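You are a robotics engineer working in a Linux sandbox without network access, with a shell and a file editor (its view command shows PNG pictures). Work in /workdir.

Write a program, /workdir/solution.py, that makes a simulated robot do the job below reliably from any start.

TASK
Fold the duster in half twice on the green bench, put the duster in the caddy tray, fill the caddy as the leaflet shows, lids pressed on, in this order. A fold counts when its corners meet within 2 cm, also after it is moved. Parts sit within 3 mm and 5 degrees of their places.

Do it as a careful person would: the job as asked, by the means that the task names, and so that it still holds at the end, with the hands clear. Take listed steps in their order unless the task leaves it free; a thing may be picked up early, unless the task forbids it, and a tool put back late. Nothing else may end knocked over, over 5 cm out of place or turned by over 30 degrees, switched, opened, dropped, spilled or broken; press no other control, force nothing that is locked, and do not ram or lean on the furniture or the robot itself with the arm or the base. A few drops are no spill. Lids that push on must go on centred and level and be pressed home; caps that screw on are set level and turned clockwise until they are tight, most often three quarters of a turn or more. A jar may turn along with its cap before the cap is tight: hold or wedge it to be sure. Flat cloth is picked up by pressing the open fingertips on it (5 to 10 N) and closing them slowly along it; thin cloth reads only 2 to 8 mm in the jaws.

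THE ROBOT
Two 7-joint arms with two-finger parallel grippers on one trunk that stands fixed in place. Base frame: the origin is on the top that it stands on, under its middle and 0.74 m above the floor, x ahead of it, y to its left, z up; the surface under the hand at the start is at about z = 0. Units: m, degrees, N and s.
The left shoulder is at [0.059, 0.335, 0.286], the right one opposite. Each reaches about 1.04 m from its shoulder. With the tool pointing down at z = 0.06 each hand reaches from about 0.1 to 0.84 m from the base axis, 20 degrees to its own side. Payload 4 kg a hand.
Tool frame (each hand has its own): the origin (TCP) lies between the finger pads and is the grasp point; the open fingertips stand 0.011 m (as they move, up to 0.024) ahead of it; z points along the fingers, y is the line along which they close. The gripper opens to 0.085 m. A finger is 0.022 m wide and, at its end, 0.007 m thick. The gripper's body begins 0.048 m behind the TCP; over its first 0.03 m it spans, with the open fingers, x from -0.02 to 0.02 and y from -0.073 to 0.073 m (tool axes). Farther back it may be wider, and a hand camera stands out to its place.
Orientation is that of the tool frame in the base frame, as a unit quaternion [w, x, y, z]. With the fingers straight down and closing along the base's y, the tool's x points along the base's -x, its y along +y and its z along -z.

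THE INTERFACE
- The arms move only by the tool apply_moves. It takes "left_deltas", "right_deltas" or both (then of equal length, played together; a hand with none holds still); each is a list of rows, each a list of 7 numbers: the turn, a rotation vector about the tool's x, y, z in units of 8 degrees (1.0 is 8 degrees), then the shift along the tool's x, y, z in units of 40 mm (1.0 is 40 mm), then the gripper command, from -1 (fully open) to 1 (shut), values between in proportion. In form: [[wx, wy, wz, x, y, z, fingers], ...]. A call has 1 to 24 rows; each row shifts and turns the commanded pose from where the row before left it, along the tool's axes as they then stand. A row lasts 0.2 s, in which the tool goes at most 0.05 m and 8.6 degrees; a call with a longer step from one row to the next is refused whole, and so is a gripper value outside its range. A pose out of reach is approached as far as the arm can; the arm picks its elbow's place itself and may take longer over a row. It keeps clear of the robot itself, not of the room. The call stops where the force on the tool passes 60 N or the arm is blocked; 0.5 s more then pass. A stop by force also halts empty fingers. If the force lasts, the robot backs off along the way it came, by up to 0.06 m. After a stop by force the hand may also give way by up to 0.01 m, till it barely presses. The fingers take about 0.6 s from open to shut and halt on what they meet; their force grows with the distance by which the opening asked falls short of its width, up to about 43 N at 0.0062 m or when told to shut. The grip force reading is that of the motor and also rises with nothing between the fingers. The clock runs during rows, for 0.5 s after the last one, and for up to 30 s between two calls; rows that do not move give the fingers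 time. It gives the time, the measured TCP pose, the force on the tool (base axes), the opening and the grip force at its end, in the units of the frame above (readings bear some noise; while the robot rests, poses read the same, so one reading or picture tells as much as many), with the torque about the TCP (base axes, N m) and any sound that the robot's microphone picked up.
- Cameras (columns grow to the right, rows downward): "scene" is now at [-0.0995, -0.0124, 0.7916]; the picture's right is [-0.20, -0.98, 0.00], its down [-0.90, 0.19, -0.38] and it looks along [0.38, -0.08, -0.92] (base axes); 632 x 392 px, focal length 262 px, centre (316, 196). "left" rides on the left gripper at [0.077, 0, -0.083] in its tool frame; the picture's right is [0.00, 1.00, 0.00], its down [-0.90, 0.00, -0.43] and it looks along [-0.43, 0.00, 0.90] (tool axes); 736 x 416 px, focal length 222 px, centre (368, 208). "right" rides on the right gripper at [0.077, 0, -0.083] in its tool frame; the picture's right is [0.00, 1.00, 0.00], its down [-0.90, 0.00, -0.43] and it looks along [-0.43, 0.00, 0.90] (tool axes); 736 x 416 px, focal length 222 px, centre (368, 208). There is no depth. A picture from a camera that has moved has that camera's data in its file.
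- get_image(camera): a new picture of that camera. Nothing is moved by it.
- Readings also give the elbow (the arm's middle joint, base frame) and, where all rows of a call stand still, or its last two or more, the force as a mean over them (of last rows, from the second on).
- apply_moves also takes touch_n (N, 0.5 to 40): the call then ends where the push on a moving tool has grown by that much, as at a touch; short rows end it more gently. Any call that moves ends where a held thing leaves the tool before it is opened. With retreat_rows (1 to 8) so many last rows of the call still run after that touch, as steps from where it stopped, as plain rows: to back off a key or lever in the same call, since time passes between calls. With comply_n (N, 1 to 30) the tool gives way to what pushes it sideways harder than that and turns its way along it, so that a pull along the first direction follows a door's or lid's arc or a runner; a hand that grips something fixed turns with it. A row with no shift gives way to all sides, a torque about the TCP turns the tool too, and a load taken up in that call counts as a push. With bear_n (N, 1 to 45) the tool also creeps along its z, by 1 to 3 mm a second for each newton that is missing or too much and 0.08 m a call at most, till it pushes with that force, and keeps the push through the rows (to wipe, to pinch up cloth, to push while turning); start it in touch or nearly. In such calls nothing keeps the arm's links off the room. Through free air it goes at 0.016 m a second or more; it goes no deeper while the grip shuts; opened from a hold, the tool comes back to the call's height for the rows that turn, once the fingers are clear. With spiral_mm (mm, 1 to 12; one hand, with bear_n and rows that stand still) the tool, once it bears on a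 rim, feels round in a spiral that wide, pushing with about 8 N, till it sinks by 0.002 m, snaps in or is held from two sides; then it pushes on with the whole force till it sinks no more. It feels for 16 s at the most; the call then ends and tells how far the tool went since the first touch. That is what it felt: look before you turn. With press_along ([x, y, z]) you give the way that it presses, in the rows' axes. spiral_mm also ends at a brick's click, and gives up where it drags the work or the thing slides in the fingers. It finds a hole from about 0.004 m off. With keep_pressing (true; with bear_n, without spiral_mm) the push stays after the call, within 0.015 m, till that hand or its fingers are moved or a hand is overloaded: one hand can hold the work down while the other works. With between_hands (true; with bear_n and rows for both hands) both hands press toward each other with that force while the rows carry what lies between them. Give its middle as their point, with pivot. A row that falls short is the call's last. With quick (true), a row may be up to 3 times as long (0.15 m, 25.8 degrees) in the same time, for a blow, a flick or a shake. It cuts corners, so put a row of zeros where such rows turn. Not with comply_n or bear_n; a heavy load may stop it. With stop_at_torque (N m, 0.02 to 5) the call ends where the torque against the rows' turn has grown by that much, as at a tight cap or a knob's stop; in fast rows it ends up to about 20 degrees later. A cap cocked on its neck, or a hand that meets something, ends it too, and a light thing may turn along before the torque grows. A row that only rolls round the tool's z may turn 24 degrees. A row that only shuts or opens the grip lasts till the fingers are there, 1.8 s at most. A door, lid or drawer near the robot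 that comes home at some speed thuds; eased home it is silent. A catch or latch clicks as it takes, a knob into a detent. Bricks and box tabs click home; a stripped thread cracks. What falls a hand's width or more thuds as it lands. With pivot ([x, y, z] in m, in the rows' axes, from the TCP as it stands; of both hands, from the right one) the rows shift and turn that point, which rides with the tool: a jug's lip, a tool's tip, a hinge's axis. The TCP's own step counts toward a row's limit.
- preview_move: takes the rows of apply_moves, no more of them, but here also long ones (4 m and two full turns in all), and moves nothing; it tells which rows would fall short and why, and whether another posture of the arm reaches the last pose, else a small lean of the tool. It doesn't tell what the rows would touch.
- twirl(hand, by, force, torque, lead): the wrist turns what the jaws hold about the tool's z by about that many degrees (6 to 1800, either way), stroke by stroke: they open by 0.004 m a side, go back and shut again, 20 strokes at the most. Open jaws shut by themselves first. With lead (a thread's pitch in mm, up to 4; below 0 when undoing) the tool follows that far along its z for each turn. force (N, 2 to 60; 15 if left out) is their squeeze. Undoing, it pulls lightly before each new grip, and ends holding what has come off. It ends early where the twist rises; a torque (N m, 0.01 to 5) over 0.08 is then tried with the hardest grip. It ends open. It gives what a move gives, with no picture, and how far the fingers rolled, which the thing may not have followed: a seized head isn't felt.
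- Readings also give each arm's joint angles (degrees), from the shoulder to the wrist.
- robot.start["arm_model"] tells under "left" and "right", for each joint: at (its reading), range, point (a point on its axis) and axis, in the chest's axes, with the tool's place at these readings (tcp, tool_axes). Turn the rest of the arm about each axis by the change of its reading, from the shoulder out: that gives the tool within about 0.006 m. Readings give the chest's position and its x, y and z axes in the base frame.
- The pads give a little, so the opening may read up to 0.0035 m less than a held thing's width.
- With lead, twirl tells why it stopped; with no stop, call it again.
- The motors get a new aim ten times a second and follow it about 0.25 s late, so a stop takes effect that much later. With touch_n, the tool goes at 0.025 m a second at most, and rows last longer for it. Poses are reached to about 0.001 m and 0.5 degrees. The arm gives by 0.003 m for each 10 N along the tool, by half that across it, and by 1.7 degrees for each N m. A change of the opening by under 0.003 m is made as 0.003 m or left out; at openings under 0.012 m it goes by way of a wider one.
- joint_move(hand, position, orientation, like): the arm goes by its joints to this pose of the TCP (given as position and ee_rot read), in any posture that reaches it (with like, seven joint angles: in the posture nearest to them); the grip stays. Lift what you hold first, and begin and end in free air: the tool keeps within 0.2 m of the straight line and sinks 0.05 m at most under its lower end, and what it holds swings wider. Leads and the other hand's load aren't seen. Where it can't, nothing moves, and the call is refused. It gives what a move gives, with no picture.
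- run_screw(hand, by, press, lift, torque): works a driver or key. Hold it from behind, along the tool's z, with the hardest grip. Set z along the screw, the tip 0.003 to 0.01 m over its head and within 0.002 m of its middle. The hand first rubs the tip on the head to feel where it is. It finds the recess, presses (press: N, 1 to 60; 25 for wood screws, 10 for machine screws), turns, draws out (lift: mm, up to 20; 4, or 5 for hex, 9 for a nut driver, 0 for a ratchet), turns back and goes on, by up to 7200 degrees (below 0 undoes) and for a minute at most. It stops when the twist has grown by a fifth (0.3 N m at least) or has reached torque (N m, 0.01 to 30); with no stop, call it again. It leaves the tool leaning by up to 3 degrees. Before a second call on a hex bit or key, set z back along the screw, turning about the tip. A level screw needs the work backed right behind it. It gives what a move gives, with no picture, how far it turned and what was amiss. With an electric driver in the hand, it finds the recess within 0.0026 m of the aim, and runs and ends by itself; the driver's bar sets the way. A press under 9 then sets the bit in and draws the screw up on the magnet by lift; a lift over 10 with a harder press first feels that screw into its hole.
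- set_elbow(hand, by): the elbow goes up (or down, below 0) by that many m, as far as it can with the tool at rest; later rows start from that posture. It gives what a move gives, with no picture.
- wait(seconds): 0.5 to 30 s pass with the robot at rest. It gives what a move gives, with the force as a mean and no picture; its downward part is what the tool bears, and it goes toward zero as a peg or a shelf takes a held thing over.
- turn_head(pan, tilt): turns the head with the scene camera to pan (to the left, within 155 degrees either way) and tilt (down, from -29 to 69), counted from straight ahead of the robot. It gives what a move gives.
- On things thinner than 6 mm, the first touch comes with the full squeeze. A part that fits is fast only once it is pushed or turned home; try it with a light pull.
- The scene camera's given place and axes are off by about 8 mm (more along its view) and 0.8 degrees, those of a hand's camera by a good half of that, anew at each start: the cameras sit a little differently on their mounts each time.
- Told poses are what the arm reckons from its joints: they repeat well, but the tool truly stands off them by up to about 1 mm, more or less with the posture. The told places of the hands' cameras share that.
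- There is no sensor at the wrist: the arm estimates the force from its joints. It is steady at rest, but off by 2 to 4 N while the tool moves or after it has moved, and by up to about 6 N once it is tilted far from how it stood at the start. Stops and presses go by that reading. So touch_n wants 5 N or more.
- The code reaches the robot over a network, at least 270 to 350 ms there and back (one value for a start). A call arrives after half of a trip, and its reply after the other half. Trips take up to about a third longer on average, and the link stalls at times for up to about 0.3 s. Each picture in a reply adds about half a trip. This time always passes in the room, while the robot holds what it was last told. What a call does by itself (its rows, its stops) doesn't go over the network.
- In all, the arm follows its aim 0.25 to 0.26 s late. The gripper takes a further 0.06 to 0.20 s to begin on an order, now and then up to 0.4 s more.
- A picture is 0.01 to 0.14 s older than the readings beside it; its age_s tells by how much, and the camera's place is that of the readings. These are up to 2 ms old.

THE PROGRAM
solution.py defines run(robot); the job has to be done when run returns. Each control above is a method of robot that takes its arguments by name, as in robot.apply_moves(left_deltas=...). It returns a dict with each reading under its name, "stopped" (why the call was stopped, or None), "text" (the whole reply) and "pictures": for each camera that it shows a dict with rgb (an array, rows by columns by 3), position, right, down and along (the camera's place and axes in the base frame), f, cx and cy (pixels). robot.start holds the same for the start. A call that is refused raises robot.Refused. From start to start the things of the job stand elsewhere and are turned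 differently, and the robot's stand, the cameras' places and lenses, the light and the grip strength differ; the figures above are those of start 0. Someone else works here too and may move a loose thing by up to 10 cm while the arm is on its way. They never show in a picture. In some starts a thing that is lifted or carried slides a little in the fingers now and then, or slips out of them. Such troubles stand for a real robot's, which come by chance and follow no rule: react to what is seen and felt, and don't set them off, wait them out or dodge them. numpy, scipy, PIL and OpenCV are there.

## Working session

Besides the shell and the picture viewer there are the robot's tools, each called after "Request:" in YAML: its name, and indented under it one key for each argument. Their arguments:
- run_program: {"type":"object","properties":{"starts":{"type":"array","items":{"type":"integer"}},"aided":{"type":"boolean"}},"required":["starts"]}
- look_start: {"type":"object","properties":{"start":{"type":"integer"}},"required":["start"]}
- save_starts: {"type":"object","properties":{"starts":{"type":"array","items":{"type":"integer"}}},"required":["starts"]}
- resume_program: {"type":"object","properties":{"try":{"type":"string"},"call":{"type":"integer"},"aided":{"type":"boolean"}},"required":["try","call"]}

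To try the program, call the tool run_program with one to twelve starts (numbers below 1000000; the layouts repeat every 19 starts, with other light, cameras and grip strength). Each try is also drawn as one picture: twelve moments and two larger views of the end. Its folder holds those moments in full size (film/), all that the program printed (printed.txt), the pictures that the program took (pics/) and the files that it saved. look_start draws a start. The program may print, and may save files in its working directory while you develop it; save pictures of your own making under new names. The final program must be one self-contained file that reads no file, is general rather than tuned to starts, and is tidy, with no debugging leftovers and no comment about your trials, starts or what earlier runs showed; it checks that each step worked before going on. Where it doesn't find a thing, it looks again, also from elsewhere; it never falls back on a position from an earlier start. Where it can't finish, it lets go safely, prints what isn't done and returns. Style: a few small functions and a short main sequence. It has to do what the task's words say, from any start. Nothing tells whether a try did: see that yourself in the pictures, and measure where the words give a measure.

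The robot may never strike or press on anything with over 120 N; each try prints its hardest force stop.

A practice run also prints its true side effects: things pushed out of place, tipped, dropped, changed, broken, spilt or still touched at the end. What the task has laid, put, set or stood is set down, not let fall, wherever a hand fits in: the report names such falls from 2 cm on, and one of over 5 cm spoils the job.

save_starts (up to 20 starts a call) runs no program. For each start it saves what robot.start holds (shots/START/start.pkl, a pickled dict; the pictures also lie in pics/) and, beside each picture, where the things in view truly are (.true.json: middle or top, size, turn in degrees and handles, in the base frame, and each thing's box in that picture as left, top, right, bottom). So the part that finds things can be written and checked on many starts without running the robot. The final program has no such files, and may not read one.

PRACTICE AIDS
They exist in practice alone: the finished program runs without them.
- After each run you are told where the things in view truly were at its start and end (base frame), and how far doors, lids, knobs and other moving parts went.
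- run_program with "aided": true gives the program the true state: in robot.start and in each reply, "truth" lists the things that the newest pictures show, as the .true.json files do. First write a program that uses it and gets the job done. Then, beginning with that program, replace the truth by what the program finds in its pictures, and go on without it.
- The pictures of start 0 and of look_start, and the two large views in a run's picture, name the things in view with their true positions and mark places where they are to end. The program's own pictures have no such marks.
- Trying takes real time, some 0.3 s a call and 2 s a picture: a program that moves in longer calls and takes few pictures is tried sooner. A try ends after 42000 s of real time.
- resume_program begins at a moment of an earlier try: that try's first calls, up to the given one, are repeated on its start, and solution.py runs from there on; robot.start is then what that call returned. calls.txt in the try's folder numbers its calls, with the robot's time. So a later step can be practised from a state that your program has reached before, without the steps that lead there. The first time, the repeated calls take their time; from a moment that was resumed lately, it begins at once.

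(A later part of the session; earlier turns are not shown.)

Request:
run_program:
  starts: [115,134,126,145,130,149,151,170]
  aided: true

```text
start 115: the program ran to its end; ended at 740 s after 349 calls; force stops 0; side effects: none; picture: runs/050_start115/film.png
truly, at the start (base frame, m): duster middle [0.391, 0.361, 0.022], its own corners [[0.322, 0.299, 0.005], [0.308, 0.387, 0.001], [0.439, 0.337, 0.025], [0.438, 0.268, 0.001]], 20% lying open; green bench top [0.325, -0.135, 0.0], turned 90.0 degrees; caddy tray top [0.365, -0.078, 0.018], turned 90.0 degrees; small oil bottle middle [0.414, -0.489, 0.015], turned 2.0 degrees; small cleaner bottle middle [0.264, -0.383, 0.053], turned -104.0 degrees; small cream bottle middle [0.31, -0.395, 0.053], turned -90.0 degrees; polish tin middle [0.184, 0.043, 0.021], turned -31.0 degrees; polish tin middle [0.175, -0.051, 0.026], turned -46.0 degrees; shine brush middle [0.185, -0.407, 0.028], turned -102.0 degrees; polish knob middle [0.26, -0.432, 0.035], turned 76.0 degrees; polish lid middle [0.192, -0.315, 0.017], turned -172.0 degrees; polish lid middle [0.178, -0.169, 0.017], turned -65.0 degrees; care caddy middle [0.365, -0.157, 0.026], turned -90.0 degrees; caddy board middle [0.315, -0.205, 0.006], turned -90.0 degrees; caddy leaflet middle [0.593, -0.259, 0.133], turned -90.0 degrees
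truly, at the end (base frame, m): duster middle [0.381, 0.285, 0.002], its own corners [[0.439, 0.437, 0.002], [0.227, 0.228, 0.008], [0.227, 0.226, 0.001], [0.435, 0.437, 0.001]], 51% lying open; green bench top [0.325, -0.135, 0.0], turned 90.0 degrees; caddy tray top [0.365, -0.078, 0.018], turned 90.0 degrees; small oil bottle middle [0.414, -0.489, 0.015], turned 2.0 degrees; small cleaner bottle middle [0.264, -0.383, 0.053], turned -104.0 degrees; small cream bottle middle [0.31, -0.395, 0.053], turned -90.0 degrees; polish tin middle [0.184, 0.043, 0.021], turned -31.0 degrees; polish tin middle [0.175, -0.051, 0.026], turned -46.0 degrees; shine brush middle [0.185, -0.407, 0.028], turned -102.0 degrees; polish knob middle [0.26, -0.432, 0.035], turned 76.0 degrees; polish lid middle [0.192, -0.315, 0.017], turned -172.0 degrees; polish lid middle [0.178, -0.169, 0.017], turned -65.0 degrees; leather coin purse middle [0.355, 0.546, 0.008], turned -4.0 degrees; care caddy middle [0.365, -0.157, 0.026], turned -90.0 degrees; caddy board middle [0.315, -0.205, 0.006], turned -90.0 degrees; balm tin middle [0.225, 0.546, 0.008], turned -85.0 degrees
truly, parts that move: brown mailer right inner wall turns from 90 (shut) to 0 (open) degrees: 0 at the start, 0 to 0 on the way, 0 at the end; brown mailer right outer wall turns from 90 (shut) to 0 (open) degrees: -0 at the start, -0 to -0 on the way, -0 at the end; brown mailer right wall top turns from 90 (shut) to 0 (open) degrees: 0 at the start, 0 to 0 on the way, 0 at the end

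start 134: the program ran to its end; ended at 663 s after 337 calls; force stops 0; side effects: none; picture: runs/050_start134/film.png
truly, at the start (base frame, m): duster middle [0.392, 0.361, 0.022], its own corners [[0.322, 0.299, 0.005], [0.308, 0.386, 0.001], [0.439, 0.337, 0.025], [0.439, 0.268, 0.001]], 20% lying open; green bench top [0.325, -0.135, 0.0], turned 90.0 degrees; caddy tray top [0.365, -0.078, 0.018], turned 90.0 degrees; small oil bottle middle [0.414, -0.489, 0.015], turned 2.0 degrees; small cleaner bottle middle [0.264, -0.383, 0.053], turned -104.0 degrees; small cream bottle middle [0.31, -0.395, 0.053], turned -90.0 degrees; polish tin middle [0.184, 0.043, 0.021], turned -31.0 degrees; polish tin middle [0.175, -0.051, 0.026], turned -46.0 degrees; shine brush middle [0.185, -0.407, 0.028], turned -102.0 degrees; polish knob middle [0.26, -0.432, 0.035], turned 76.0 degrees; polish lid middle [0.192, -0.315, 0.017], turned -172.0 degrees; polish lid middle [0.178, -0.169, 0.017], turned -65.0 degrees; care caddy middle [0.365, -0.157, 0.026], turned -90.0 degrees; caddy leaflet middle [0.593, -0.259, 0.133], turned -90.0 degrees; caddy board middle [0.315, -0.205, 0.006], turned -90.0 degrees
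truly, at the end (base frame, m): duster middle [0.478, 0.287, 0.002], its own corners [[0.662, 0.184, 0.001], [0.574, 0.465, 0.004], [0.295, 0.386, 0.003], [0.412, 0.155, 0.001]], 97% lying open; green bench top [0.325, -0.135, 0.0], turned 90.0 degrees; caddy tray top [0.365, -0.078, 0.018], turned 90.0 degrees; small oil bottle middle [0.414, -0.489, 0.015], turned 2.0 degrees; small cleaner bottle middle [0.264, -0.383, 0.053], turned -104.0 degrees; small cream bottle middle [0.31, -0.395, 0.053], turned -90.0 degrees; polish tin middle [0.184, 0.043, 0.021], turned -31.0 degrees; polish tin middle [0.175, -0.051, 0.026], turned -47.0 degrees; shine brush middle [0.185, -0.407, 0.028], turned -102.0 degrees; polish knob middle [0.26, -0.432, 0.035], turned 76.0 degrees; polish lid middle [0.192, -0.315, 0.017], turned -173.0 degrees; polish lid middle [0.178, -0.169, 0.017], turned -65.0 degrees; care caddy middle [0.365, -0.157, 0.026], turned -90.0 degrees; caddy board middle [0.315, -0.205, 0.006], turned -90.0 degrees; caddy leaflet middle [0.593, -0.259, 0.133], turned -90.0 degrees
truly, parts that move: brown mailer right inner wall turns from 90 (shut) to 0 (open) degrees: 0 at the start, 0 to 0 on the way, 0 at the end; brown mailer right wall top turns from 90 (shut) to 0 (open) degrees: 0 at the start, 0 to 0 on the way, 0 at the end; brown mailer right back ear turns from 90 (shut) to 0 (open) degrees: 0 at the start, 0 to 0 on the way, 0 at the end; brown mailer right lid wing turns from 90 (shut) to 0 (open) degrees: 0 at the start, 0 to 0 on the way, 0 at the end
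duster: the fingers closed on nothing; trying again

start 126: the program ran to its end; ended at 414 s after 190 calls; force stops 0; side effects: none; picture: runs/050_start126/film.png
truly, at the start (base frame, m): duster middle [0.398, 0.289, 0.018], its own corners [[0.33, 0.22, 0.01], [0.308, 0.315, 0.005], [0.453, 0.268, 0.025], [0.455, 0.212, 0.001]], 21% lying open; green bench top [0.375, -0.185, 0.0], turned 90.0 degrees; caddy tray top [0.415, -0.128, 0.018], turned 90.0 degrees; small oil bottle middle [0.221, -0.546, 0.015], turned 180.0 degrees; small cleaner bottle middle [0.499, -0.549, 0.015], turned -180.0 degrees; small cream bottle middle [0.346, -0.538, 0.015], turned 178.0 degrees; polish tin middle [0.25, -0.06, 0.026], turned -90.0 degrees; polish tin middle [0.25, -0.145, 0.026], turned -90.0 degrees; shine brush middle [0.237, -0.427, 0.028], turned -90.0 degrees; polish knob middle [0.409, -0.53, 0.014], turned 6.0 degrees; polish lid middle [0.218, -0.314, 0.017], turned 170.0 degrees; polish lid middle [0.219, -0.219, 0.017], turned 100.0 degrees; care caddy middle [0.415, -0.207, 0.026], turned -90.0 degrees; caddy board middle [0.365, -0.255, 0.006], turned -90.0 degrees; caddy leaflet middle [0.649, -0.196, 0.133], turned -88.0 degrees
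truly, at the end (base frame, m): duster middle [0.413, -0.128, 0.022], its own corners [[0.349, -0.054, 0.019], [0.342, -0.062, 0.02], [0.34, -0.059, 0.021], [0.344, -0.059, 0.025]], 26% lying open; green bench top [0.375, -0.185, 0.0], turned 90.0 degrees; caddy tray top [0.415, -0.128, 0.018], turned 90.0 degrees; small oil bottle middle [0.221, -0.546, 0.015], turned 180.0 degrees; small cleaner bottle middle [0.499, -0.549, 0.015], turned -180.0 degrees; small cream bottle middle [0.346, -0.538, 0.015], turned 178.0 degrees; polish tin middle [0.25, -0.06, 0.026], turned -90.0 degrees; polish tin middle [0.25, -0.145, 0.026], turned -90.0 degrees; shine brush middle [0.237, -0.427, 0.028], turned -90.0 degrees; polish knob middle [0.409, -0.53, 0.014], turned 6.0 degrees; polish lid middle [0.218, -0.314, 0.017], turned 170.0 degrees; polish lid middle [0.219, -0.219, 0.017], turned 100.0 degrees; care caddy middle [0.415, -0.207, 0.026], turned -90.0 degrees; caddy board middle [0.365, -0.255, 0.006], turned -90.0 degrees; caddy leaflet middle [0.649, -0.196, 0.133], turned -88.0 degrees
truly, parts that move: brown mailer right inner wall turns from 90 (shut) to 0 (open) degrees: 0 at the start, 0 to 0 on the way, 0 at the end; brown mailer right front ear turns from 90 (shut) to 0 (open) degrees: -0 at the start, -0 to -0 on the way, -0 at the end; brown mailer right wall top turns from 90 (shut) to 0 (open) degrees: 0 at the start, 0 to 0 on the way, 0 at the end
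The duster lies folded in the tray and the caddy is filled.

start 145: the program ran to its end; ended at 733 s after 371 calls; force stops 0; side effects: none; picture: runs/050_start145/film.png
truly, at the start (base frame, m): duster middle [0.398, 0.289, 0.018], its own corners [[0.33, 0.22, 0.01], [0.308, 0.315, 0.005], [0.453, 0.268, 0.025], [0.455, 0.212, 0.001]], 21% lying open; green bench top [0.375, -0.185, 0.0], turned 90.0 degrees; caddy tray top [0.415, -0.128, 0.018], turned 90.0 degrees; small oil bottle middle [0.221, -0.546, 0.015], turned 180.0 degrees; small cleaner bottle middle [0.499, -0.549, 0.015], turned -180.0 degrees; small cream bottle middle [0.346, -0.538, 0.015], turned 178.0 degrees; polish tin middle [0.25, -0.06, 0.026], turned -90.0 degrees; polish tin middle [0.25, -0.145, 0.026], turned -90.0 degrees; shine brush middle [0.237, -0.427, 0.028], turned -90.0 degrees; polish knob middle [0.409, -0.53, 0.014], turned 6.0 degrees; polish lid middle [0.218, -0.314, 0.017], turned 170.0 degrees; polish lid middle [0.219, -0.219, 0.017], turned 100.0 degrees; care caddy middle [0.415, -0.207, 0.026], turned -90.0 degrees; caddy board middle [0.365, -0.255, 0.006], turned -90.0 degrees; caddy leaflet middle [0.649, -0.196, 0.133], turned -88.0 degrees
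truly, at the end (base frame, m): duster middle [0.417, 0.232, 0.003], its own corners [[0.552, 0.146, 0.003], [0.569, 0.337, 0.011], [0.31, 0.392, 0.001], [0.258, 0.17, 0.007]], 84% lying open; green bench top [0.375, -0.185, 0.0], turned 90.0 degrees; caddy tray top [0.415, -0.128, 0.018], turned 90.0 degrees; small oil bottle middle [0.221, -0.546, 0.015], turned 180.0 degrees; small cleaner bottle middle [0.499, -0.549, 0.015], turned -180.0 degrees; small cream bottle middle [0.346, -0.538, 0.015], turned 178.0 degrees; polish tin middle [0.25, -0.06, 0.026], turned -90.0 degrees; polish tin middle [0.25, -0.145, 0.026], turned -90.0 degrees; shine brush middle [0.237, -0.427, 0.028], turned -90.0 degrees; polish knob middle [0.409, -0.53, 0.014], turned 6.0 degrees; polish lid middle [0.218, -0.314, 0.017], turned 170.0 degrees; polish lid middle [0.219, -0.219, 0.017], turned 100.0 degrees; care caddy middle [0.415, -0.207, 0.026], turned -90.0 degrees; caddy board middle [0.365, -0.255, 0.006], turned -90.0 degrees; caddy leaflet middle [0.649, -0.196, 0.133], turned -88.0 degrees; balm tin middle [0.275, 0.496, 0.008], turned -85.0 degrees
truly, parts that move: brown mailer right inner wall turns from 90 (shut) to 0 (open) degrees: 0 at the start, 0 to 0 on the way, 0 at the end; brown mailer right outer wall turns from 90 (shut) to 0 (open) degrees: -0 at the start, -0 to -0 on the way, -0 at the end; brown mailer right wall top turns from 90 (shut) to 0 (open) degrees: 0 at the start, 0 to 0 on the way, 0 at the end
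duster: stopped in row 1 (right hand): the held thing left the tool; the commanded pose is now the measured one; trying again

start 130: the program ran to its end; ended at 702 s after 323 calls; force stops 0; side effects: none; picture: runs/050_start130/film.png
truly, at the start (base frame, m): duster middle [0.372, 0.397, 0.021], its own corners [[0.32, 0.367, 0.001], [0.292, 0.436, 0.003], [0.402, 0.368, 0.029], [0.413, 0.305, 0.001]], 20% lying open; green bench top [0.375, -0.085, 0.0], turned 90.0 degrees; caddy tray top [0.415, -0.028, 0.018], turned 90.0 degrees; small oil bottle middle [0.309, -0.325, 0.053], turned 101.0 degrees; small cleaner bottle middle [0.486, -0.442, 0.015], turned -179.0 degrees; small cream bottle middle [0.36, -0.345, 0.053], turned -90.0 degrees; polish tin middle [0.196, 0.053, 0.023], turned 125.0 degrees; polish tin middle [0.25, -0.045, 0.026], turned -90.0 degrees; shine brush middle [0.206, -0.399, 0.025], turned 26.0 degrees; polish knob middle [0.363, -0.438, 0.014], turned -10.0 degrees; polish lid middle [0.25, -0.217, 0.017], turned 90.0 degrees; polish lid middle [0.226, -0.139, 0.017], turned -116.0 degrees; care caddy middle [0.415, -0.107, 0.026], turned -90.0 degrees; caddy board middle [0.365, -0.155, 0.006], turned -90.0 degrees; caddy leaflet middle [0.663, -0.095, 0.133], turned -87.0 degrees
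truly, at the end (base frame, m): duster middle [0.409, -0.019, 0.022], its own corners [[0.34, 0.049, 0.024], [0.332, 0.046, 0.021], [0.331, 0.048, 0.019], [0.353, 0.062, 0.02]], 27% lying open; green bench top [0.375, -0.085, 0.0], turned 90.0 degrees; caddy tray top [0.415, -0.028, 0.018], turned 90.0 degrees; small oil bottle middle [0.309, -0.325, 0.053], turned 101.0 degrees; small cleaner bottle middle [0.486, -0.442, 0.015], turned -179.0 degrees; small cream bottle middle [0.36, -0.345, 0.053], turned -90.0 degrees; polish tin middle [0.196, 0.053, 0.023], turned 125.0 degrees; polish tin middle [0.25, -0.045, 0.026], turned -90.0 degrees; shine brush middle [0.206, -0.399, 0.025], turned 26.0 degrees; polish knob middle [0.363, -0.438, 0.014], turned -10.0 degrees; polish lid middle [0.25, -0.217, 0.017], turned 90.0 degrees; polish lid middle [0.226, -0.139, 0.017], turned -116.0 degrees; care caddy middle [0.415, -0.107, 0.026], turned -90.0 degrees; caddy board middle [0.365, -0.155, 0.006], turned -90.0 degrees; caddy leaflet middle [0.663, -0.095, 0.133], turned -87.0 degrees
truly, parts that move: brown mailer right inner wall turns from 90 (shut) to 0 (open) degrees: 0 at the start, 0 to 0 on the way, 0 at the end; brown mailer right lid wing turns from 90 (shut) to 0 (open) degrees: 0 at the start, 0 to 0 on the way, 0 at the end; brown mailer right wall top turns from 90 (shut) to 0 (open) degrees: 0 at the start, 0 to 0 on the way, 0 at the end
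The duster lies folded in the tray and the caddy is filled.

start 149: the program ran to its end; ended at 371 s after 174 calls; force stops 0; side effects: none; picture: runs/050_start149/film.png
truly, at the start (base frame, m): duster middle [0.372, 0.397, 0.021], its own corners [[0.32, 0.367, 0.001], [0.292, 0.436, 0.003], [0.402, 0.368, 0.029], [0.413, 0.305, 0.001]], 20% lying open; green bench top [0.375, -0.085, 0.0], turned 90.0 degrees; caddy tray top [0.415, -0.028, 0.018], turned 90.0 degrees; small oil bottle middle [0.309, -0.325, 0.053], turned 101.0 degrees; small cleaner bottle middle [0.486, -0.442, 0.015], turned -179.0 degrees; small cream bottle middle [0.36, -0.345, 0.053], turned -90.0 degrees; polish tin middle [0.196, 0.053, 0.023], turned 125.0 degrees; polish tin middle [0.25, -0.045, 0.026], turned -90.0 degrees; shine brush middle [0.206, -0.399, 0.025], turned 26.0 degrees; polish knob middle [0.363, -0.438, 0.014], turned -10.0 degrees; polish lid middle [0.25, -0.217, 0.017], turned 90.0 degrees; polish lid middle [0.226, -0.139, 0.017], turned -116.0 degrees; care caddy middle [0.415, -0.107, 0.026], turned -90.0 degrees; caddy board middle [0.365, -0.155, 0.006], turned -90.0 degrees; caddy leaflet middle [0.663, -0.095, 0.133], turned -87.0 degrees; leather coin purse middle [0.405, 0.596, 0.008], turned -4.0 degrees
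truly, at the end (base frame, m): duster middle [0.413, -0.023, 0.021], its own corners [[0.351, 0.055, 0.019], [0.344, 0.046, 0.019], [0.344, 0.049, 0.021], [0.349, 0.048, 0.026]], 27% lying open; green bench top [0.375, -0.085, 0.0], turned 90.0 degrees; caddy tray top [0.415, -0.028, 0.018], turned 90.0 degrees; small oil bottle middle [0.309, -0.325, 0.053], turned 101.0 degrees; small cleaner bottle middle [0.486, -0.442, 0.015], turned -179.0 degrees; small cream bottle middle [0.36, -0.345, 0.053], turned -90.0 degrees; polish tin middle [0.196, 0.053, 0.023], turned 125.0 degrees; polish tin middle [0.25, -0.045, 0.026], turned -90.0 degrees; shine brush middle [0.206, -0.399, 0.025], turned 26.0 degrees; polish knob middle [0.363, -0.438, 0.014], turned -10.0 degrees; polish lid middle [0.25, -0.217, 0.017], turned 90.0 degrees; polish lid middle [0.226, -0.139, 0.017], turned -116.0 degrees; care caddy middle [0.415, -0.107, 0.026], turned -90.0 degrees; caddy board middle [0.365, -0.155, 0.006], turned -90.0 degrees; caddy leaflet middle [0.663, -0.095, 0.133], turned -87.0 degrees
truly, parts that move: brown mailer right inner wall turns from 90 (shut) to 0 (open) degrees: 0 at the start, 0 to 0 on the way, 0 at the end; brown mailer right outer wall turns from 90 (shut) to 0 (open) degrees: -0 at the start, -0 to -0 on the way, -0 at the end; brown mailer right wall top turns from 90 (shut) to 0 (open) degrees: 0 at the start, 0 to 0 on the way, 0 at the end
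The duster lies folded in the tray and the caddy is filled.

start 151: the program ran to its end; ended at 636 s after 337 calls; force stops 0; side effects: none; picture: runs/050_start151/film.png
truly, at the start (base frame, m): duster middle [0.341, 0.354, 0.02], its own corners [[0.29, 0.325, 0.001], [0.259, 0.388, 0.008], [0.353, 0.327, 0.05], [0.395, 0.26, 0.001]], 20% lying open; green bench top [0.375, -0.135, 0.0], turned 90.0 degrees; caddy tray top [0.415, -0.078, 0.018], turned 90.0 degrees; small oil bottle middle [0.391, -0.481, 0.015], turned 0.0 degrees; small cleaner bottle middle [0.509, -0.429, 0.053], turned -2.0 degrees; small cream bottle middle [0.413, -0.37, 0.053], turned 23.0 degrees; polish tin middle [0.219, -0.016, 0.026], turned 172.0 degrees; polish tin middle [0.211, -0.095, 0.026], turned 57.0 degrees; shine brush middle [0.2, -0.347, 0.027], turned -177.0 degrees; polish knob middle [0.297, -0.395, 0.035], turned -90.0 degrees; polish lid middle [0.25, -0.267, 0.017], turned 90.0 degrees; polish lid middle [0.207, -0.188, 0.017], turned 166.0 degrees; care caddy middle [0.415, -0.157, 0.026], turned -90.0 degrees; caddy leaflet middle [0.671, -0.203, 0.133], turned -87.0 degrees; caddy board middle [0.365, -0.205, 0.006], turned -90.0 degrees
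truly, at the end (base frame, m): duster middle [0.499, 0.266, 0.002], its own corners [[0.672, 0.147, 0.001], [0.612, 0.435, 0.002], [0.325, 0.385, 0.001], [0.391, 0.11, 0.011]], 99% lying open; green bench top [0.375, -0.135, 0.0], turned 90.0 degrees; caddy tray top [0.415, -0.078, 0.018], turned 90.0 degrees; small oil bottle middle [0.391, -0.481, 0.015], turned 0.0 degrees; small cleaner bottle middle [0.509, -0.429, 0.053], turned -2.0 degrees; small cream bottle middle [0.413, -0.37, 0.053], turned 23.0 degrees; polish tin middle [0.219, -0.016, 0.026], turned 172.0 degrees; polish tin middle [0.211, -0.095, 0.026], turned 57.0 degrees; shine brush middle [0.2, -0.347, 0.027], turned -177.0 degrees; polish knob middle [0.297, -0.395, 0.035], turned -90.0 degrees; polish lid middle [0.25, -0.267, 0.017], turned 90.0 degrees; polish lid middle [0.207, -0.188, 0.017], turned 166.0 degrees; care caddy middle [0.415, -0.157, 0.026], turned -90.0 degrees; caddy board middle [0.365, -0.205, 0.006], turned -90.0 degrees; caddy leaflet middle [0.671, -0.203, 0.133], turned -87.0 degrees
truly, parts that move: brown mailer right inner wall turns from 90 (shut) to 0 (open) degrees: 0 at the start, 0 to 0 on the way, 0 at the end; brown mailer right lid wing turns from 90 (shut) to 0 (open) degrees: 0 at the start, 0 to 0 on the way, 0 at the end

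start 170: the program ran to its end; ended at 733 s after 351 calls; force stops 0; side effects: none; picture: runs/050_start170/film.png
truly, at the start (base frame, m): duster middle [0.341, 0.354, 0.02], its own corners [[0.29, 0.325, 0.001], [0.259, 0.388, 0.008], [0.353, 0.327, 0.05], [0.395, 0.26, 0.001]], 20% lying open; green bench top [0.375, -0.135, 0.0], turned 90.0 degrees; caddy tray top [0.415, -0.078, 0.018], turned 90.0 degrees; small oil bottle middle [0.391, -0.481, 0.015], turned 0.0 degrees; small cleaner bottle middle [0.509, -0.429, 0.053], turned -2.0 degrees; small cream bottle middle [0.413, -0.37, 0.053], turned 23.0 degrees; polish tin middle [0.219, -0.016, 0.026], turned 172.0 degrees; polish tin middle [0.211, -0.095, 0.026], turned 57.0 degrees; shine brush middle [0.2, -0.347, 0.027], turned -177.0 degrees; polish knob middle [0.297, -0.395, 0.035], turned -90.0 degrees; polish lid middle [0.25, -0.267, 0.017], turned 90.0 degrees; polish lid middle [0.207, -0.188, 0.017], turned 166.0 degrees; caddy leaflet middle [0.671, -0.203, 0.133], turned -87.0 degrees; care caddy middle [0.415, -0.157, 0.026], turned -90.0 degrees; caddy board middle [0.365, -0.205, 0.006], turned -90.0 degrees
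truly, at the end (base frame, m): duster middle [0.427, 0.275, 0.004], its own corners [[0.372, 0.442, 0.012], [0.448, 0.174, 0.013], [0.508, 0.096, 0.002], [0.576, 0.386, 0.002]], 71% lying open; green bench top [0.375, -0.135, 0.0], turned 90.0 degrees; caddy tray top [0.415, -0.078, 0.018], turned 90.0 degrees; polish tin middle [0.219, -0.016, 0.026], turned 172.0 degrees; polish tin middle [0.211, -0.095, 0.026], turned 57.0 degrees; shine brush middle [0.2, -0.347, 0.027], turned -177.0 degrees; polish lid middle [0.25, -0.267, 0.017], turned 90.0 degrees; polish lid middle [0.207, -0.188, 0.017], turned 166.0 degrees; balm tin middle [0.275, 0.546, 0.008], turned -85.0 degrees; leather coin purse middle [0.405, 0.546, 0.008], turned -4.0 degrees; brown mailer right inner wall middle [0.277, 0.642, 0.002], turned to 0.0 degrees (shut 90.0, open 0.0); brown mailer right wall top middle [0.277, 0.681, 0.002], turned to 0.0 degrees (shut 90.0, open 0.0); brown mailer right outer wall middle [0.277, 0.721, 0.002], turned to -0.0 degrees (shut 90.0, open 0.0); brown mailer right back ear middle [0.368, 0.736, 0.002], turned to 0.0 degrees (shut 90.0, open 0.0); care caddy middle [0.415, -0.157, 0.026], turned -90.0 degrees; brown mailer right lid wing middle [0.461, 0.742, 0.002], turned to 0.0 degrees (shut 90.0, open 0.0)
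truly, parts that move: brown mailer right inner wall turns from 90 (shut) to 0 (open) degrees: 0 at the start, 0 to 0 on the way, 0 at the end; brown mailer right outer wall turns from 90 (shut) to 0 (open) degrees: -0 at the start, -0 to -0 on the way, -0 at the end; brown mailer right wall top turns from 90 (shut) to 0 (open) degrees: 0 at the start, 0 to 0 on the way, 0 at the end; brown mailer right back ear turns from 90 (shut) to 0 (open) degrees: 0 at the start, 0 to 0 on the way, 0 at the end; brown mailer right lid wing turns from 90 (shut) to 0 (open) degrees: 0 at the start, 0 to 0 on the way, 0 at the end
```

```bash
cd /workdir; python3 dev/seq.py 050
```

```text
115 33:.2 P[23] 54:.35 d 69:.52 d 84:.53 s19+[23,43] 114:.74 d 129:.82-hh d 144:.83h-hh d 160:.9h-hh d 175:.95h-hh d 189:.94h-hh d 203:.98h-hh d 218:.98h-hh d 233:.98hhh d 251:.98hhh SF+[52,23] 274:.85h--h d 289:.86h--h S-[23,35] 315:.83hhh d 330:.99hhhh
126 29:.21 P[16] 50:.39 d 65:.76 d 80:.79 d 95:.96hh-h d 111:.99hhhh 136:L2g[9,5] 171:L4g15 190:L4g11
130 33:.2 P[17] 54:.52 d 70:.73 d 86:.77 d 102:.78 d 118:.87hhh- d 133:.87hhh- d 149:.88hhh- d 165:.88hhh- SF-[36,25] 190:.81-hh- d 204:.81-hh- S+[39,39] 230:.9hhhh d 245:.99hhhh 269:L2g[17,12] 304:L4g29 323:L4g26
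134 31:.2 P[19] 51:.36 d 66:.63 d 85:.72 d 100:.74 d 115:.77 d 130:.79 d 145:.85hh- d 160:.86hh d 175:.89hh- d 193:.88hh- s20F+[19,25] 218:.81--h d 233:.83--h !empty 257:.8 d 272:.84--h d 286:.84--h s16-[19,19] 313:.89hhh d 327:.96hhh d
145 29:.21 P[20] 49:.39 d 64:.46 d 79:.45 s19-[32,20] 106:.78 d 121:.87hh- d 137:.88hh- d 152:.87hh- d 167:.9hh- SF-[24,24] 192:.84--h- d 207:.85-h- s17-[24,44] 239:.74 d 255:.85--h d 270:.86--h s18-[20,64] 298:.76 d 314:.83--h d 330:.85--h s18-[48,28] !slip 361:.78 d
149 30:.2 P[17] 51:.45 d 66:.9hh-h d 81:.94hh-- d 96:.99hhhh 120:L2g[11,7] 155:L4g13 174:L4g11
151 28:.2 P[20] 50:.52 d 66:.71 d 81:.8 d 100:.81h-h d 115:.87hh d 134:.87hh d 149:.94hh d 168:.94hh d 183:.94hh d 202:.94hh s20F+[20,24] 228:.81--h d 243:.84--h d 258:.84--h s23-[24,27] 283:.89hhh d 298:.97hhh d 313:.99hhh d 328:.98hhh d
170 28:.2 P[20] 50:.41 d 67:.7 d 82:.73 d 97:.99hhhh 121:L2g[9,9] 156:g19 d 177:L4g19 H[20] 193:.34 d 209:.36 H[49] 225:.39 d 241:.58 d 256:.67 d 271:.74 d 286:.89hh-- d 303:.86hh-- d 318:.8 d 333:.81hh-- SF-[20,35]
```

```bash
cd /workdir; ls dev | tr '\n' ' '; echo; for f in dev/exp*.py; do echo "$f: $(grep -o '^def [a-z_0-9]*' $f | cut -c5- | tr '\n' ' ')"; done; cat dev/exp_res.py; python3 dev/views.py 050 4 0.75 115:144,175,203,233 151:115,168,298,328 130:102,133,245,269 145:121,167,270,330
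```

```text
base0.py build.sh cached.py cl.sh cloth_notes.py crops.py devlib.py dry.sh dumps dups.py ed.py exp1.py exp10.py exp11.py exp12.py exp13.py exp14.py exp15.py exp16.py exp17.py exp18.py exp19.py exp2.py exp20.py exp21.py exp22.py exp23.py exp3.py exp4.py exp5.py exp6.py exp7.py exp8.py exp9.py exp_base.py exp_res.py f2.sh fallback_043.py frames g.py kin0.py lg.sh m.py mk_first.py mk_views.py mont.py notes.py off.py old_60_v1.py old_80_v10.py old_80_v2.py old_80_v4.py old_80_v5.py old_80_v8.py old_80_v9.py old_85_flip.py old_85_sled.py old_85_v10.py old_85_v2.py old_85_v3.py old_85_v4.py old_85_v5.py old_85_v6.py old_85_v7.py old_85_v8.py old_85_v9.py queue.txt rec.py rec21.py replay.py seq.py t_193.py t_any.py t_at.py t_cache.py t_cal.py t_close.py t_col.py t_cor.py t_cz.py t_drag.py t_dry.py t_ear.py t_exp10.py t_exp2.py t_exp3.py t_exp5.py t_f1.py t_f2.py t_f3.py t_f4.py t_f5.py t_f6.py t_f7.py t_f8.py t_f9.py t_film.py t_first.py t_flap.py t_flat.py t_frames.py t_fur.py t_grip.py t_hard.py t_held.py t_hem2.py t_hemc.py t_home.py t_home2.py t_lay.py t_lay2.py t_layout.py t_lean.py t_light.py t_next.py t_pairs.py t_par.py t_parts.py t_pinch.py t_plan.py t_plan2.py t_pleat.py t_press.py t_rand.py t_rel.py t_replan.py t_rims.py t_runs.py t_shape.py t_slide.py t_startup.py t_tips.py t_top.py t_track.py t_up.py t_v.py t_v2.py t_v3.py t_v4.py t_v5.py t_v6.py t_v7.py t_views.py t_why2.py t_why3.py t_zoom.py tidy.py truth_tab.py views.py why.py 
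dev/exp1.py: tip xy0 pinch release overview run cloth 
dev/exp10.py:  pinch2 lay_path bar dab above folds run 
dev/exp11.py: run 
dev/exp12.py: run 
dev/exp13.py: run 
dev/exp14.py: run 
dev/exp15.py: corners_now shake advance run 
dev/exp16.py: overview fill_caddy run 
dev/exp17.py: overview fill_caddy do_duster run 
dev/exp18.py: advance loosen fold_once fill_caddy run 
dev/exp19.py: shake spread run 
dev/exp2.py: tip xy0 near_yaw pinch release overview run arch cloth spread folds 
dev/exp20.py: overview run 
dev/exp21.py: _play2 take plant run 
dev/exp22.py: peel draw_out overview stow run 
dev/exp23.py: peel drag_along 
dev/exp3.py: tip near_yaw tips_of st pinch carry release overview run pair cloth spread fold1 fold2 
dev/exp4.py: run 
dev/exp5.py: cloth grips spread report fold1 fold2 
dev/exp6.py: cloth 
dev/exp7.py: truth_of note run 
dev/exp8.py: run 
dev/exp9.py:  pinch2 lay_path run 
dev/exp_base.py: tip near_yaw tips_of tips2 st pinch carry release overview pair which run 
dev/exp_res.py: resumed guarded 
import os,re,glob
def resumed(robot,src):
    """rig for a resumed try"""
    st0=pickle.load(open(f'/workdir/runs/{src}/calls.pkl','rb'))[2]; robot.start.update(arm_model=st0['arm_model'])
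    rig=Rig(Spy(robot)); rig.robot.get_image(camera='scene')
    c=level(true_things(rig,'care caddy')[0]['centre']); L=true_things(rig,'caddy leaflet')[0]['centre'][1]-c[1]; rig.room=Room(pose(c),pose(c),(L-.225,L+.225))
    text=open(f'/workdir/runs/{src}/log.txt').read()
    for h in HANDS:
        v=np.array(eval(re.search(r'calibrate '+h+r' (\[.*?\])',text)[1]))/1000
        shot=rig.robot.get_image(camera=h)['pictures'][h]
        rig.mount[h]=pose(apply(rig.tool(h),CAMERA)-shot['position']),nudge(v[3:])
    rig.robot.get_image(camera='left')
    return rig,level(true_things(rig,'duster')[0]['centre'])
def guarded(f):
    def run(robot):
        try: f(robot)
        except Exception:
            import traceback; log('CRASH',traceback.format_exc())
    return run
```

View /workdir/v/a.png

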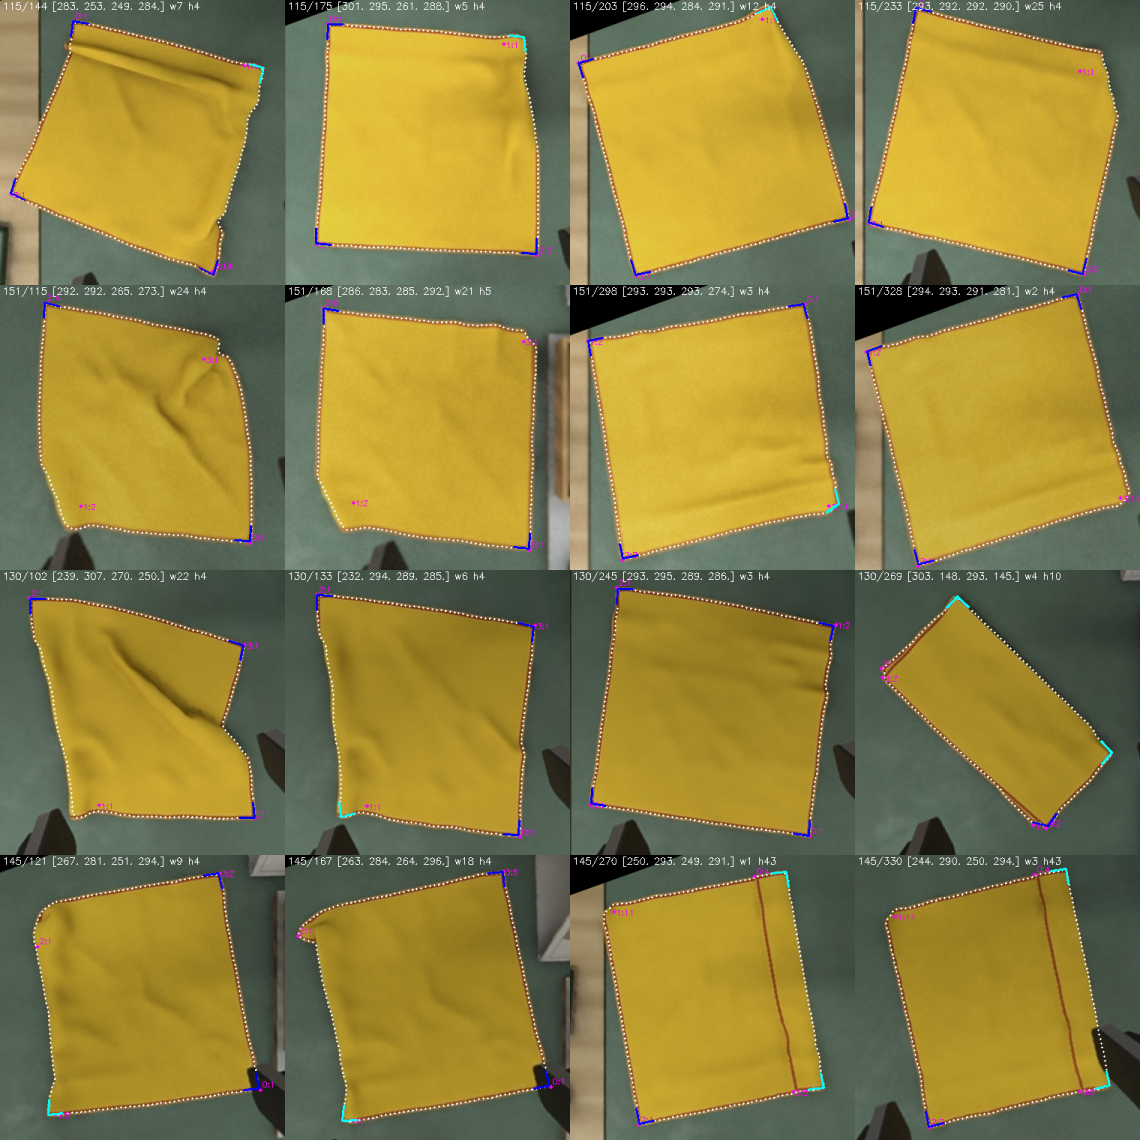

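```bash
cd /workdir; cat dev/exp18.py; cat src/30_rig.py
```

```text
EX={'n':0}
_advance,_loosen=advance,loosen
def advance(rig,view,stuck,fussy):
    EX['n']+=1
    if EX['n']>11: raise SystemExit
    C,t=tc(rig)
    if not view.layers and view.middle_line is not None and max(norm((view.outline-c)[:,:2]).min() for c in C)<.007:
        with suppress(NoRoom): return fold_once(rig,view)
    return _advance(rig,view,stuck,fussy)
def loosen(rig,view,stuck):
    if EX['n']<=7:
        with suppress(NoRoom): return draw_out(rig,view)
    return _loosen(rig,view,stuck)
def fold_once(rig, view):
    phi=(8,14,0)[which(rig)%3]; log('ACT F%d'%phi)
    ends, end = view.middle_line, np.minimum(beside(rig, 0.425, 0.4), (1, 0.243, 0))
    grips, up, down, off = halving(rig, ends + np.outer([-0.02, 0.02], unit(ends[0] - ends[1])), end, 45)
    grips={h:about(apply(f,Z*fingertip(0)),pose((0,0,0),turn(Z,phi)))@f for h,f in grips.items()}
    pinch(rig, view, grips, up + down + off)
    lay(rig, up, down, off)
    return end + 0.06 * heading(120)
def fill_caddy(rig): pass
_run=run
def run(robot):
    with suppress(SystemExit): _run(robot)
class Rig:
    """The robot with what it knows of its surroundings: it plans, moves and looks."""

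    def __init__(self, robot):
        self.robot, self.state = robot, robot.start
        self.arms = {h: Arm(robot.start["arm_model"][h], robot.start["chest position"]) for h in HANDS}
        self.opening = dict.fromkeys(HANDS, FULL_OPEN)      # the opening last asked for
        self.mount = {}                                     # corrections before and after a camera's told place
        self.white = {}                                     # each camera's white balance
        self.room, self.parts, self.heard = None, [], []

    def tool(self, hand):
        w, x, y, z = self.state[hand + "_ee_rot"]
        return pose(self.state[hand + "_position"], Rotation.from_quat([x, y, z, w]).as_matrix())

    def joints(self, hand):
        return np.radians(self.state[hand + "_joint angles"])

    def width(self, hand):
        return self.state[hand + "_grip_width"]

    def force(self, hand):
        return np.array(self.state[hand + "_wrist_force"])

    # planning

    def body(self, hand, q):
        tool, points, _ = self.arms[hand].forward(q)
        return arm_balls(points[:, [1, 3, 5]], tool, hand_balls(self.opening[hand]))

    def gaps(self, centres, radii, ignore=()):
        """Smallest gap from sets of balls to the room and the loose things."""
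        distances = [self.room.distance(centres)]
        for part in self.parts:
            if part.frame is not None and part not in ignore:
                distances.append(part.shape.solids[0].distance(apply(inv(part.frame), centres)))
        return (np.min(distances, axis=0) - radii).min(axis=-1)

    def own_gaps(self, centres, radii):
        """Smallest gap from an arm to both shoulder columns and to itself."""
        columns = np.array([self.arms[h].points[1] - Z * z for h in HANDS for z in np.arange(0, 0.29, 0.04)])
        return np.minimum(ball_gap(centres[:, 11:], radii[11:], columns, np.full(len(columns), 0.056)),
                          ball_gap(centres[:, 21:], radii[21:], centres[:, :7], np.full(7, 0.055)))

    def clearance(self, hand, q, ignore=()):
        """Smallest gap to the room, the loose things and the robot itself, per posture. Parts or hands may be ignored."""
        centres, radii = self.body(hand, q)
        gaps, other = [self.gaps(centres, radii, ignore), self.own_gaps(centres, radii)], HANDS[hand == "left"]
        if other not in ignore:
            gaps.append(ball_gap(centres, radii + 0.01, *self.body(other, self.joints(other)[None])))
        return np.min(gaps, axis=0)

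    def stances(self, holds, square):
        """Poses for a series of holds, each of which gives per hand the place of the shut fingertips, yaw, lean and roll.

        As far as reach and room demand, a hand leans and rolls further, by the same all through; a square hand only leans.
        Also gives the worst shortfall, in metres."""
        hands, shut = list(holds[0]), hand_balls(0.02)[hand_balls(0.02)[:, 2] < -0.015]

        def poses(extra):
            return [np.array([pose(tip, downward(yaw, lean + more[0], roll + more[1])) @ pose(-Z * fingertip(0))
                              for tip, yaw, lean, roll in (hold[hand] for hold in holds)])
                    for hand, more in zip(hands, extra.reshape(-1, 2) * [1, not square])]

        def shortfalls(extra):
            bodies, short = [], []
            for hand, tools in zip(hands, poses(extra)):
                joints = self.arms[hand].elbow_up(tools)
                centres, radii = arm_balls(joints, tools, shut)
                span = norm(joints[:, 2] - joints[:, 0])
                short += [span - 0.68, 0.31 - span, 0.012 - (self.room.distance(centres) - radii).min(axis=1)]
                bodies += [centres, radii]
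            return np.maximum(short + ([0.03 - ball_gap(*bodies)] if len(hands) > 1 else []), 0).ravel()

        extra = optimize.least_squares(lambda x: np.r_[x, 5000 * shortfalls(x)], np.zeros(2 * len(hands)), max_nfev=40).x
        return [dict(zip(hands, frames)) for frames in zip(*poses(extra))], shortfalls(extra).max()

    def follow(self, hand, q, rows, gap, ignore=()):
        """Trace rows from each posture; gives the postures on the way and the joint slack (below 0: no good)."""
        arm, trace, fine = self.arms[hand], [q], np.ones(len(q), bool)
        for frame in rows[1:]:
            q = q.copy()
            if fine.any():
                q[fine], fine[fine] = arm.solve(frame, q[fine], 6)
            fine &= np.abs(q - trace[-1]).max(axis=1) < 0.45
            trace.append(q)
        trace, ramp = np.stack(trace, axis=1), 0.003 * (np.arange(len(rows)) - 2)
        slack = np.where(fine, arm.slack(trace[:, 1:]).min(axis=1), -1)
        for i in np.flatnonzero(slack > 0):
            gaps = self.clearance(hand, trace[i], ignore)
            if (gaps < np.minimum(gap, np.minimum(gaps[0] + ramp, max(gaps[-1], 0.007) + ramp[::-1]))).any():
                slack[i] = -1
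        return trace, slack

    def traces(self, hand, rows, ignore=()):
        """The ways in which the arm can play these rows, best first, and their merits."""
        arm, q = self.arms[hand], self.arms[hand].postures(rows[0])
        q = q[(arm.slack(q) > 0) & (self.clearance(hand, q, ignore) > 0.002)] if len(q) else q
        if len(q) == 0:
            return q[:, None], []
        trace, slack = self.follow(hand, q, rows, -0.002, ignore)
        elbows = arm.forward(trace.reshape(-1, 7))[1][:, 3].reshape(len(q), -1, 3)
        merit = (np.minimum(slack, 20) + 40 * elbows[:, 0, 2] + 400 * self.room.distance(elbows).min(axis=1).clip(max=0.125)
                 - 3 * np.abs(q - self.joints(hand)).max(axis=1))
        order = [i for i in np.argsort(-merit) if slack[i] > 0]
        return trace[order], merit[order]

    def way(self, hand, frames, ignore=()):
        """A clear way to the first pose, in a posture from which straight moves lead through the others, or None.

        It has three parts: straight legs, postures to swing through, and straight legs again."""
        here, q, work = self.tool(hand), self.joints(hand)[None], rough_rows(frames)[0]
        for top in (0, 0.1, 0.135, 0.17, 0.22):
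            legs = [raised(here, top), raised(frames[0], top), frames[0]]
            trace, slack = self.follow(hand, q, rough_rows([here, *legs])[0], 0.012)
            if slack[0] > 0 and self.follow(hand, trace[:, -1], work, -0.002, ignore)[1][0] > 2:
                return legs, [], []
        for start, end in ((0.15, 0.15), (0.15, 0), (0, 0.15), (0.25, 0.15)):
            trace, slack = self.follow(hand, q, rough_rows([here, raised(here, start)])[0], 0.012)
            goals = self.traces(hand, rough_rows([raised(frames[0], end), *frames])[0], ignore)[0][:, 0]
            if (slack[0] > 0 or start == 0) and (swings := self.swing_route(hand, trace[0, -1], goals)):
                return [raised(here, start)], swings, [raised(frames[0], end), frames[0]]
        return None

    def paired_postures(self, paths):
        """Postures from which both arms can play their paths together without meeting."""
        options = [self.traces(h, rows, ignore=HANDS) for h, rows in zip(HANDS, rough_rows(*(paths[h] for h in HANDS)))]
        bodies = [[self.body(h, trace[::2]) for trace in traces[:20]] for h, (traces, _) in zip(HANDS, options)]
        best, chosen = -np.inf, None
        for (i, left), (j, right) in itertools.product(*map(enumerate, bodies)):
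            merit = options[0][1][i] + options[1][1][j]
            if merit + 30 > best and (gap := ball_gap(*left, *right).min()) > 0.012 and merit + min(500 * gap, 30) > best:
                best, chosen = merit + min(500 * gap, 30), {"left": options[0][0][i, 0], "right": options[1][0][j, 0]}
        return chosen

    def swing_route(self, hand, q, goals):
        """Postures, joined by clear joint moves, that lead from one to any of the goal postures."""
        if len(goals) == 0:
            return None
        arm, rng = self.arms[hand], np.random.default_rng(1)
        gaps = [self.clearance(hand, p[None])[0] for p in (q, goals[0])]

        def clear(a, b, margin):
            path = np.linspace(a, b, 3 + int(np.abs(b - a).max() / 0.06))
            away = np.minimum(np.abs(path - q).max(axis=1), np.abs(path[:, None] - np.array(goals)).max(axis=2).min(axis=1))
            return (self.clearance(hand, path) > np.minimum(margin, min(gaps) - 0.004 + 0.1 * away)).all()

        for goal in goals[:8]:
            if clear(q, goal, 0.025):
                return [goal]
        for margin in (0.025, 0.008):
            trees = [[q]], [[goal] for goal in goals[:8]]    # routes that lead away from either end
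            for attempt in range(500):
                middle = q + rng.random() * (goals[attempt % len(goals[:8])] - q) + np.radians([0, -15, 0, 0, 0, 0, 0])
                via = np.clip(middle + rng.normal(0, 0.15 + attempt / 700, 7), arm.low + 0.2, arm.high - 0.2)
                if self.clearance(hand, via[None])[0] > margin:
                    nearest = [sorted(tree, key=lambda route: len(route) + 2 * norm(route[-1] - via))[:2] for tree in trees]
                    out, back = (next((route + [via] for route in routes if clear(route[-1], via, margin)), None) for routes in nearest)
                    if out and back:
                        return out[1:-1] + back[::-1]
                    if out or back:
                        trees[not out].append(out or back)
        return None

    # moving

    def command(self, hand):
        return 1 - 2 * self.opening[hand] / FULL_OPEN

    def play(self, rows, **options):
        """Run rows, and make sure that nothing cut them short but a touch or a seat that they felt for."""
        for first in range(0, len(next(iter(rows.values()))), 24):
            self.state = self.robot.apply_moves(
                **{h + "_deltas": np.asarray(r, float)[first:first + 24].tolist() for h, r in rows.items()}, **options)
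            self.heard.append(str(self.state.get("heard")))
            stop = self.state["stopped"] or next((f"{k}: {v}" for k, v in self.state.items() if "out of reach" in k), None)
            if stop and ("as much as was asked" in stop or "it sank" in stop):
                return True
            if stop:
                raise (Slipped if "left the tool" in stop else Trouble)(stop)
        return False

    def glide(self, paths, speed=0.15, spin=30, **options):
        """Move hands together along straight legs, starting and ending gently. Tells whether a touch ended it."""
        frames = spaced([np.array([self.tool(h), *p]) for h, p in paths.items()], speed, spin, ease="touch_n" not in options)
        rows = {}
        for hand, path in zip(paths, frames):
            steps = inv(path[:-1]) @ path[1:]
            rows[hand] = np.c_[Rotation.from_matrix(steps[:, :3, :3]).as_rotvec(degrees=True) / 8, steps[:, :3, 3] / 0.04,
                               np.full(len(steps), self.command(hand))]
        return self.play(rows, **options)

    def jaws(self, openings, rows=1, **options):
        """Bring the fingers to these openings, spread over so many rows."""
        moves = {}
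        for hand, opening in openings.items():
            before = 1 - 2 * min(self.width(hand), FULL_OPEN) / FULL_OPEN
            self.opening[hand] = opening
            moves[hand] = np.c_[np.zeros((rows, 6)), np.linspace(before, self.command(hand), rows + 1)[1:].clip(-1, 1)]
        self.play(moves, **options)

    def swing(self, hand, goal):
        """Go to a posture by the joints, in pieces short enough to stay near the straight line."""
        q = self.joints(hand)
        tools = self.arms[hand].forward(np.linspace(q, goal, 15))[0]
        line = np.linspace(tools[0, :3, 3], tools[-1, :3, 3], 15)
        if norm(tools[:, :3, 3] - line).max() > 0.14 or tools[:, 2, 3].min() < line[:, 2].min() - 0.035:
            self.swing(hand, (q + goal) / 2)
            return self.swing(hand, goal)
        x, y, z, w = Rotation.from_matrix(tools[-1, :3, :3]).as_quat().tolist()
        try:
            self.state = self.robot.joint_move(hand=hand, position=tools[-1, :3, 3].tolist(), orientation=[w, x, y, z],
                                               like=np.degrees(goal).tolist())
        except self.robot.Refused as refusal:
            raise Trouble(f"joint move refused: {refusal}") from None
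        if self.state["stopped"]:
            raise Trouble(self.state["stopped"])

    def go(self, hand, way):
        before, swings, after = way
        if len(before) and np.abs(np.array(before) - self.tool(hand)).max() > 0.002:
            self.glide({hand: before}, 0.2, 40)
        for q in swings:
            self.swing(hand, q)
        if len(after):
            self.glide({hand: after}, 0.2, 40)

    def travel(self, hand, *frames, ignore=()):
        """Go through free air to the first pose, ready to go on through the others."""
        if not (way := self.way(hand, frames, ignore)):
            raise NoRoom(f"the {hand} arm has no clear way to {frames[0][:3, 3].round(2)}")
        self.go(hand, way)

    def line_up(self, paths):
        """Bring one hand or both to the start of their paths."""
        if len(paths) == 1:
            return self.travel(*paths, *next(iter(paths.values())))
        goals = self.paired_postures(paths)
        for hand in HANDS:
            if not goals or not (swings := self.swing_route(hand, self.joints(hand), [goals[hand]])):
                raise NoRoom("the arms cannot work together there")
            self.go(hand, ([], swings, paths[hand][:1]))

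    def settle(self, hand, frame, within=0.0005):
        """Take out what is left of the error after a move."""
        for _ in range(3):
            error = inv(self.tool(hand)) @ frame
            if norm(error[:3, 3]) < within and Rotation.from_matrix(error[:3, :3]).magnitude() < 12 * within:
                return
            self.glide({hand: [frame]}, 0.05, 15)
```

```bash
cd /workdir; cat > dev/exp24.py <<'E'
import fcntl
def pop():
    with open('/workdir/dev/queue.txt','r+') as f:
        fcntl.flock(f,fcntl.LOCK_EX); L=f.read().splitlines(); f.seek(0); f.truncate(); f.write('\n'.join(L[1:])+'\n')
    return L[0].split()
def tuck(rig,view,k):
    """outline point of the fold nearest to true corner k, and outward normal"""
    C,t=tc(rig); normals,hem=view.rim
    bare=ndimage.binary_opening(~hem,np.ones(15)); i=np.argmin(norm(view.outline-C[k])+9*~bare)
    near=bare&(norm(view.outline-view.outline[i])<.03)
    out=unit(normals[near].sum(axis=0)); p=view.outline[near].mean(axis=0); p=p+out*((view.outline[near]-p)@out).max()
    log('  tuck',k,mm(p),round(bearing(out)),'depth',mm((p-C[k])@out)); return level(p),out
def yaw_across(out): return (bearing(out)-35)%180+125
def roll(rig,view,p,out,force=8,n=2):
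    yaw=yaw_across(out); up=lambda q,z: upright(rig,[level(q,z)],[yaw])
    come_down(rig,view,up(p-.012*out,.001),[up(p-.08*out,.001)],0)
    for i in range(int(n)):
        q=p-(.012+.014*i)*out
        if i: rig.glide({'left':[shifted(rig.tool('left'),.012*Z),up(q,.016)['left'],up(q,.006)['left']]},.05)
        rig.play({"left": [[0] * 6 + [1]] * 6}, bear_n=force)
        rig.glide({"left": [up(q-.03*out,.001)['left']]}, 0.03, bear_n=force)
        cnote(rig,'rolled',['left'])
    rig.glide({"left": [shifted(rig.tool("left"), 0.07 * Z)]}, 0.08)
def turn_out(rig,view,p,out,inset=30,high=50,back=70,along=0):
    yaw=yaw_across(turn(Z,90*along)@out); up=lambda q,z: upright(rig,[level(q,z)],[yaw]); q=p-inset/1000*out; b=back/1000
    moves=[up(q,high/1000),up(q-.25*b*out,.6*high/1000),up(q-b*out,.005)]
    pinch(rig,view,up(q,0),moves)
    carry(rig,moves[:1],.05); cnote(rig,'up',['left']); carry(rig,moves[1:],.05); cnote(rig,'down',['left'])
    rub(rig,['left'],.045,on_top(rig,['left'],4))
    with suppress(Slipped): rig.glide({'left':[shifted(rig.tool('left'),.02*Z)]},.05)
    rig.glide({'left':[raised(rig.tool('left'),.085)]},.08)
@guarded
def run(robot):
    src,k,name,*args=pop(); rig,m=resumed(robot,src); log('ACT',name+','.join(args))
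    view=overview(rig,m); vnote(rig,view)
    globals()[name](rig,view,*tuck(rig,view,int(k)),*map(float,args))
    view=overview(rig,view.middle); vnote(rig,view)
    view=overview(rig,draw_out(rig,view)); vnote(rig,view)
E
bash dev/build.sh dev/notes.py dev/exp_res.py dev/exp24.py
cat > dev/queue.txt <<'E'
050_start151 1 roll 8 2
050_start151 1 turn_out 30 50 70 0
E
```

```text
DUPLICATES ['run']
```

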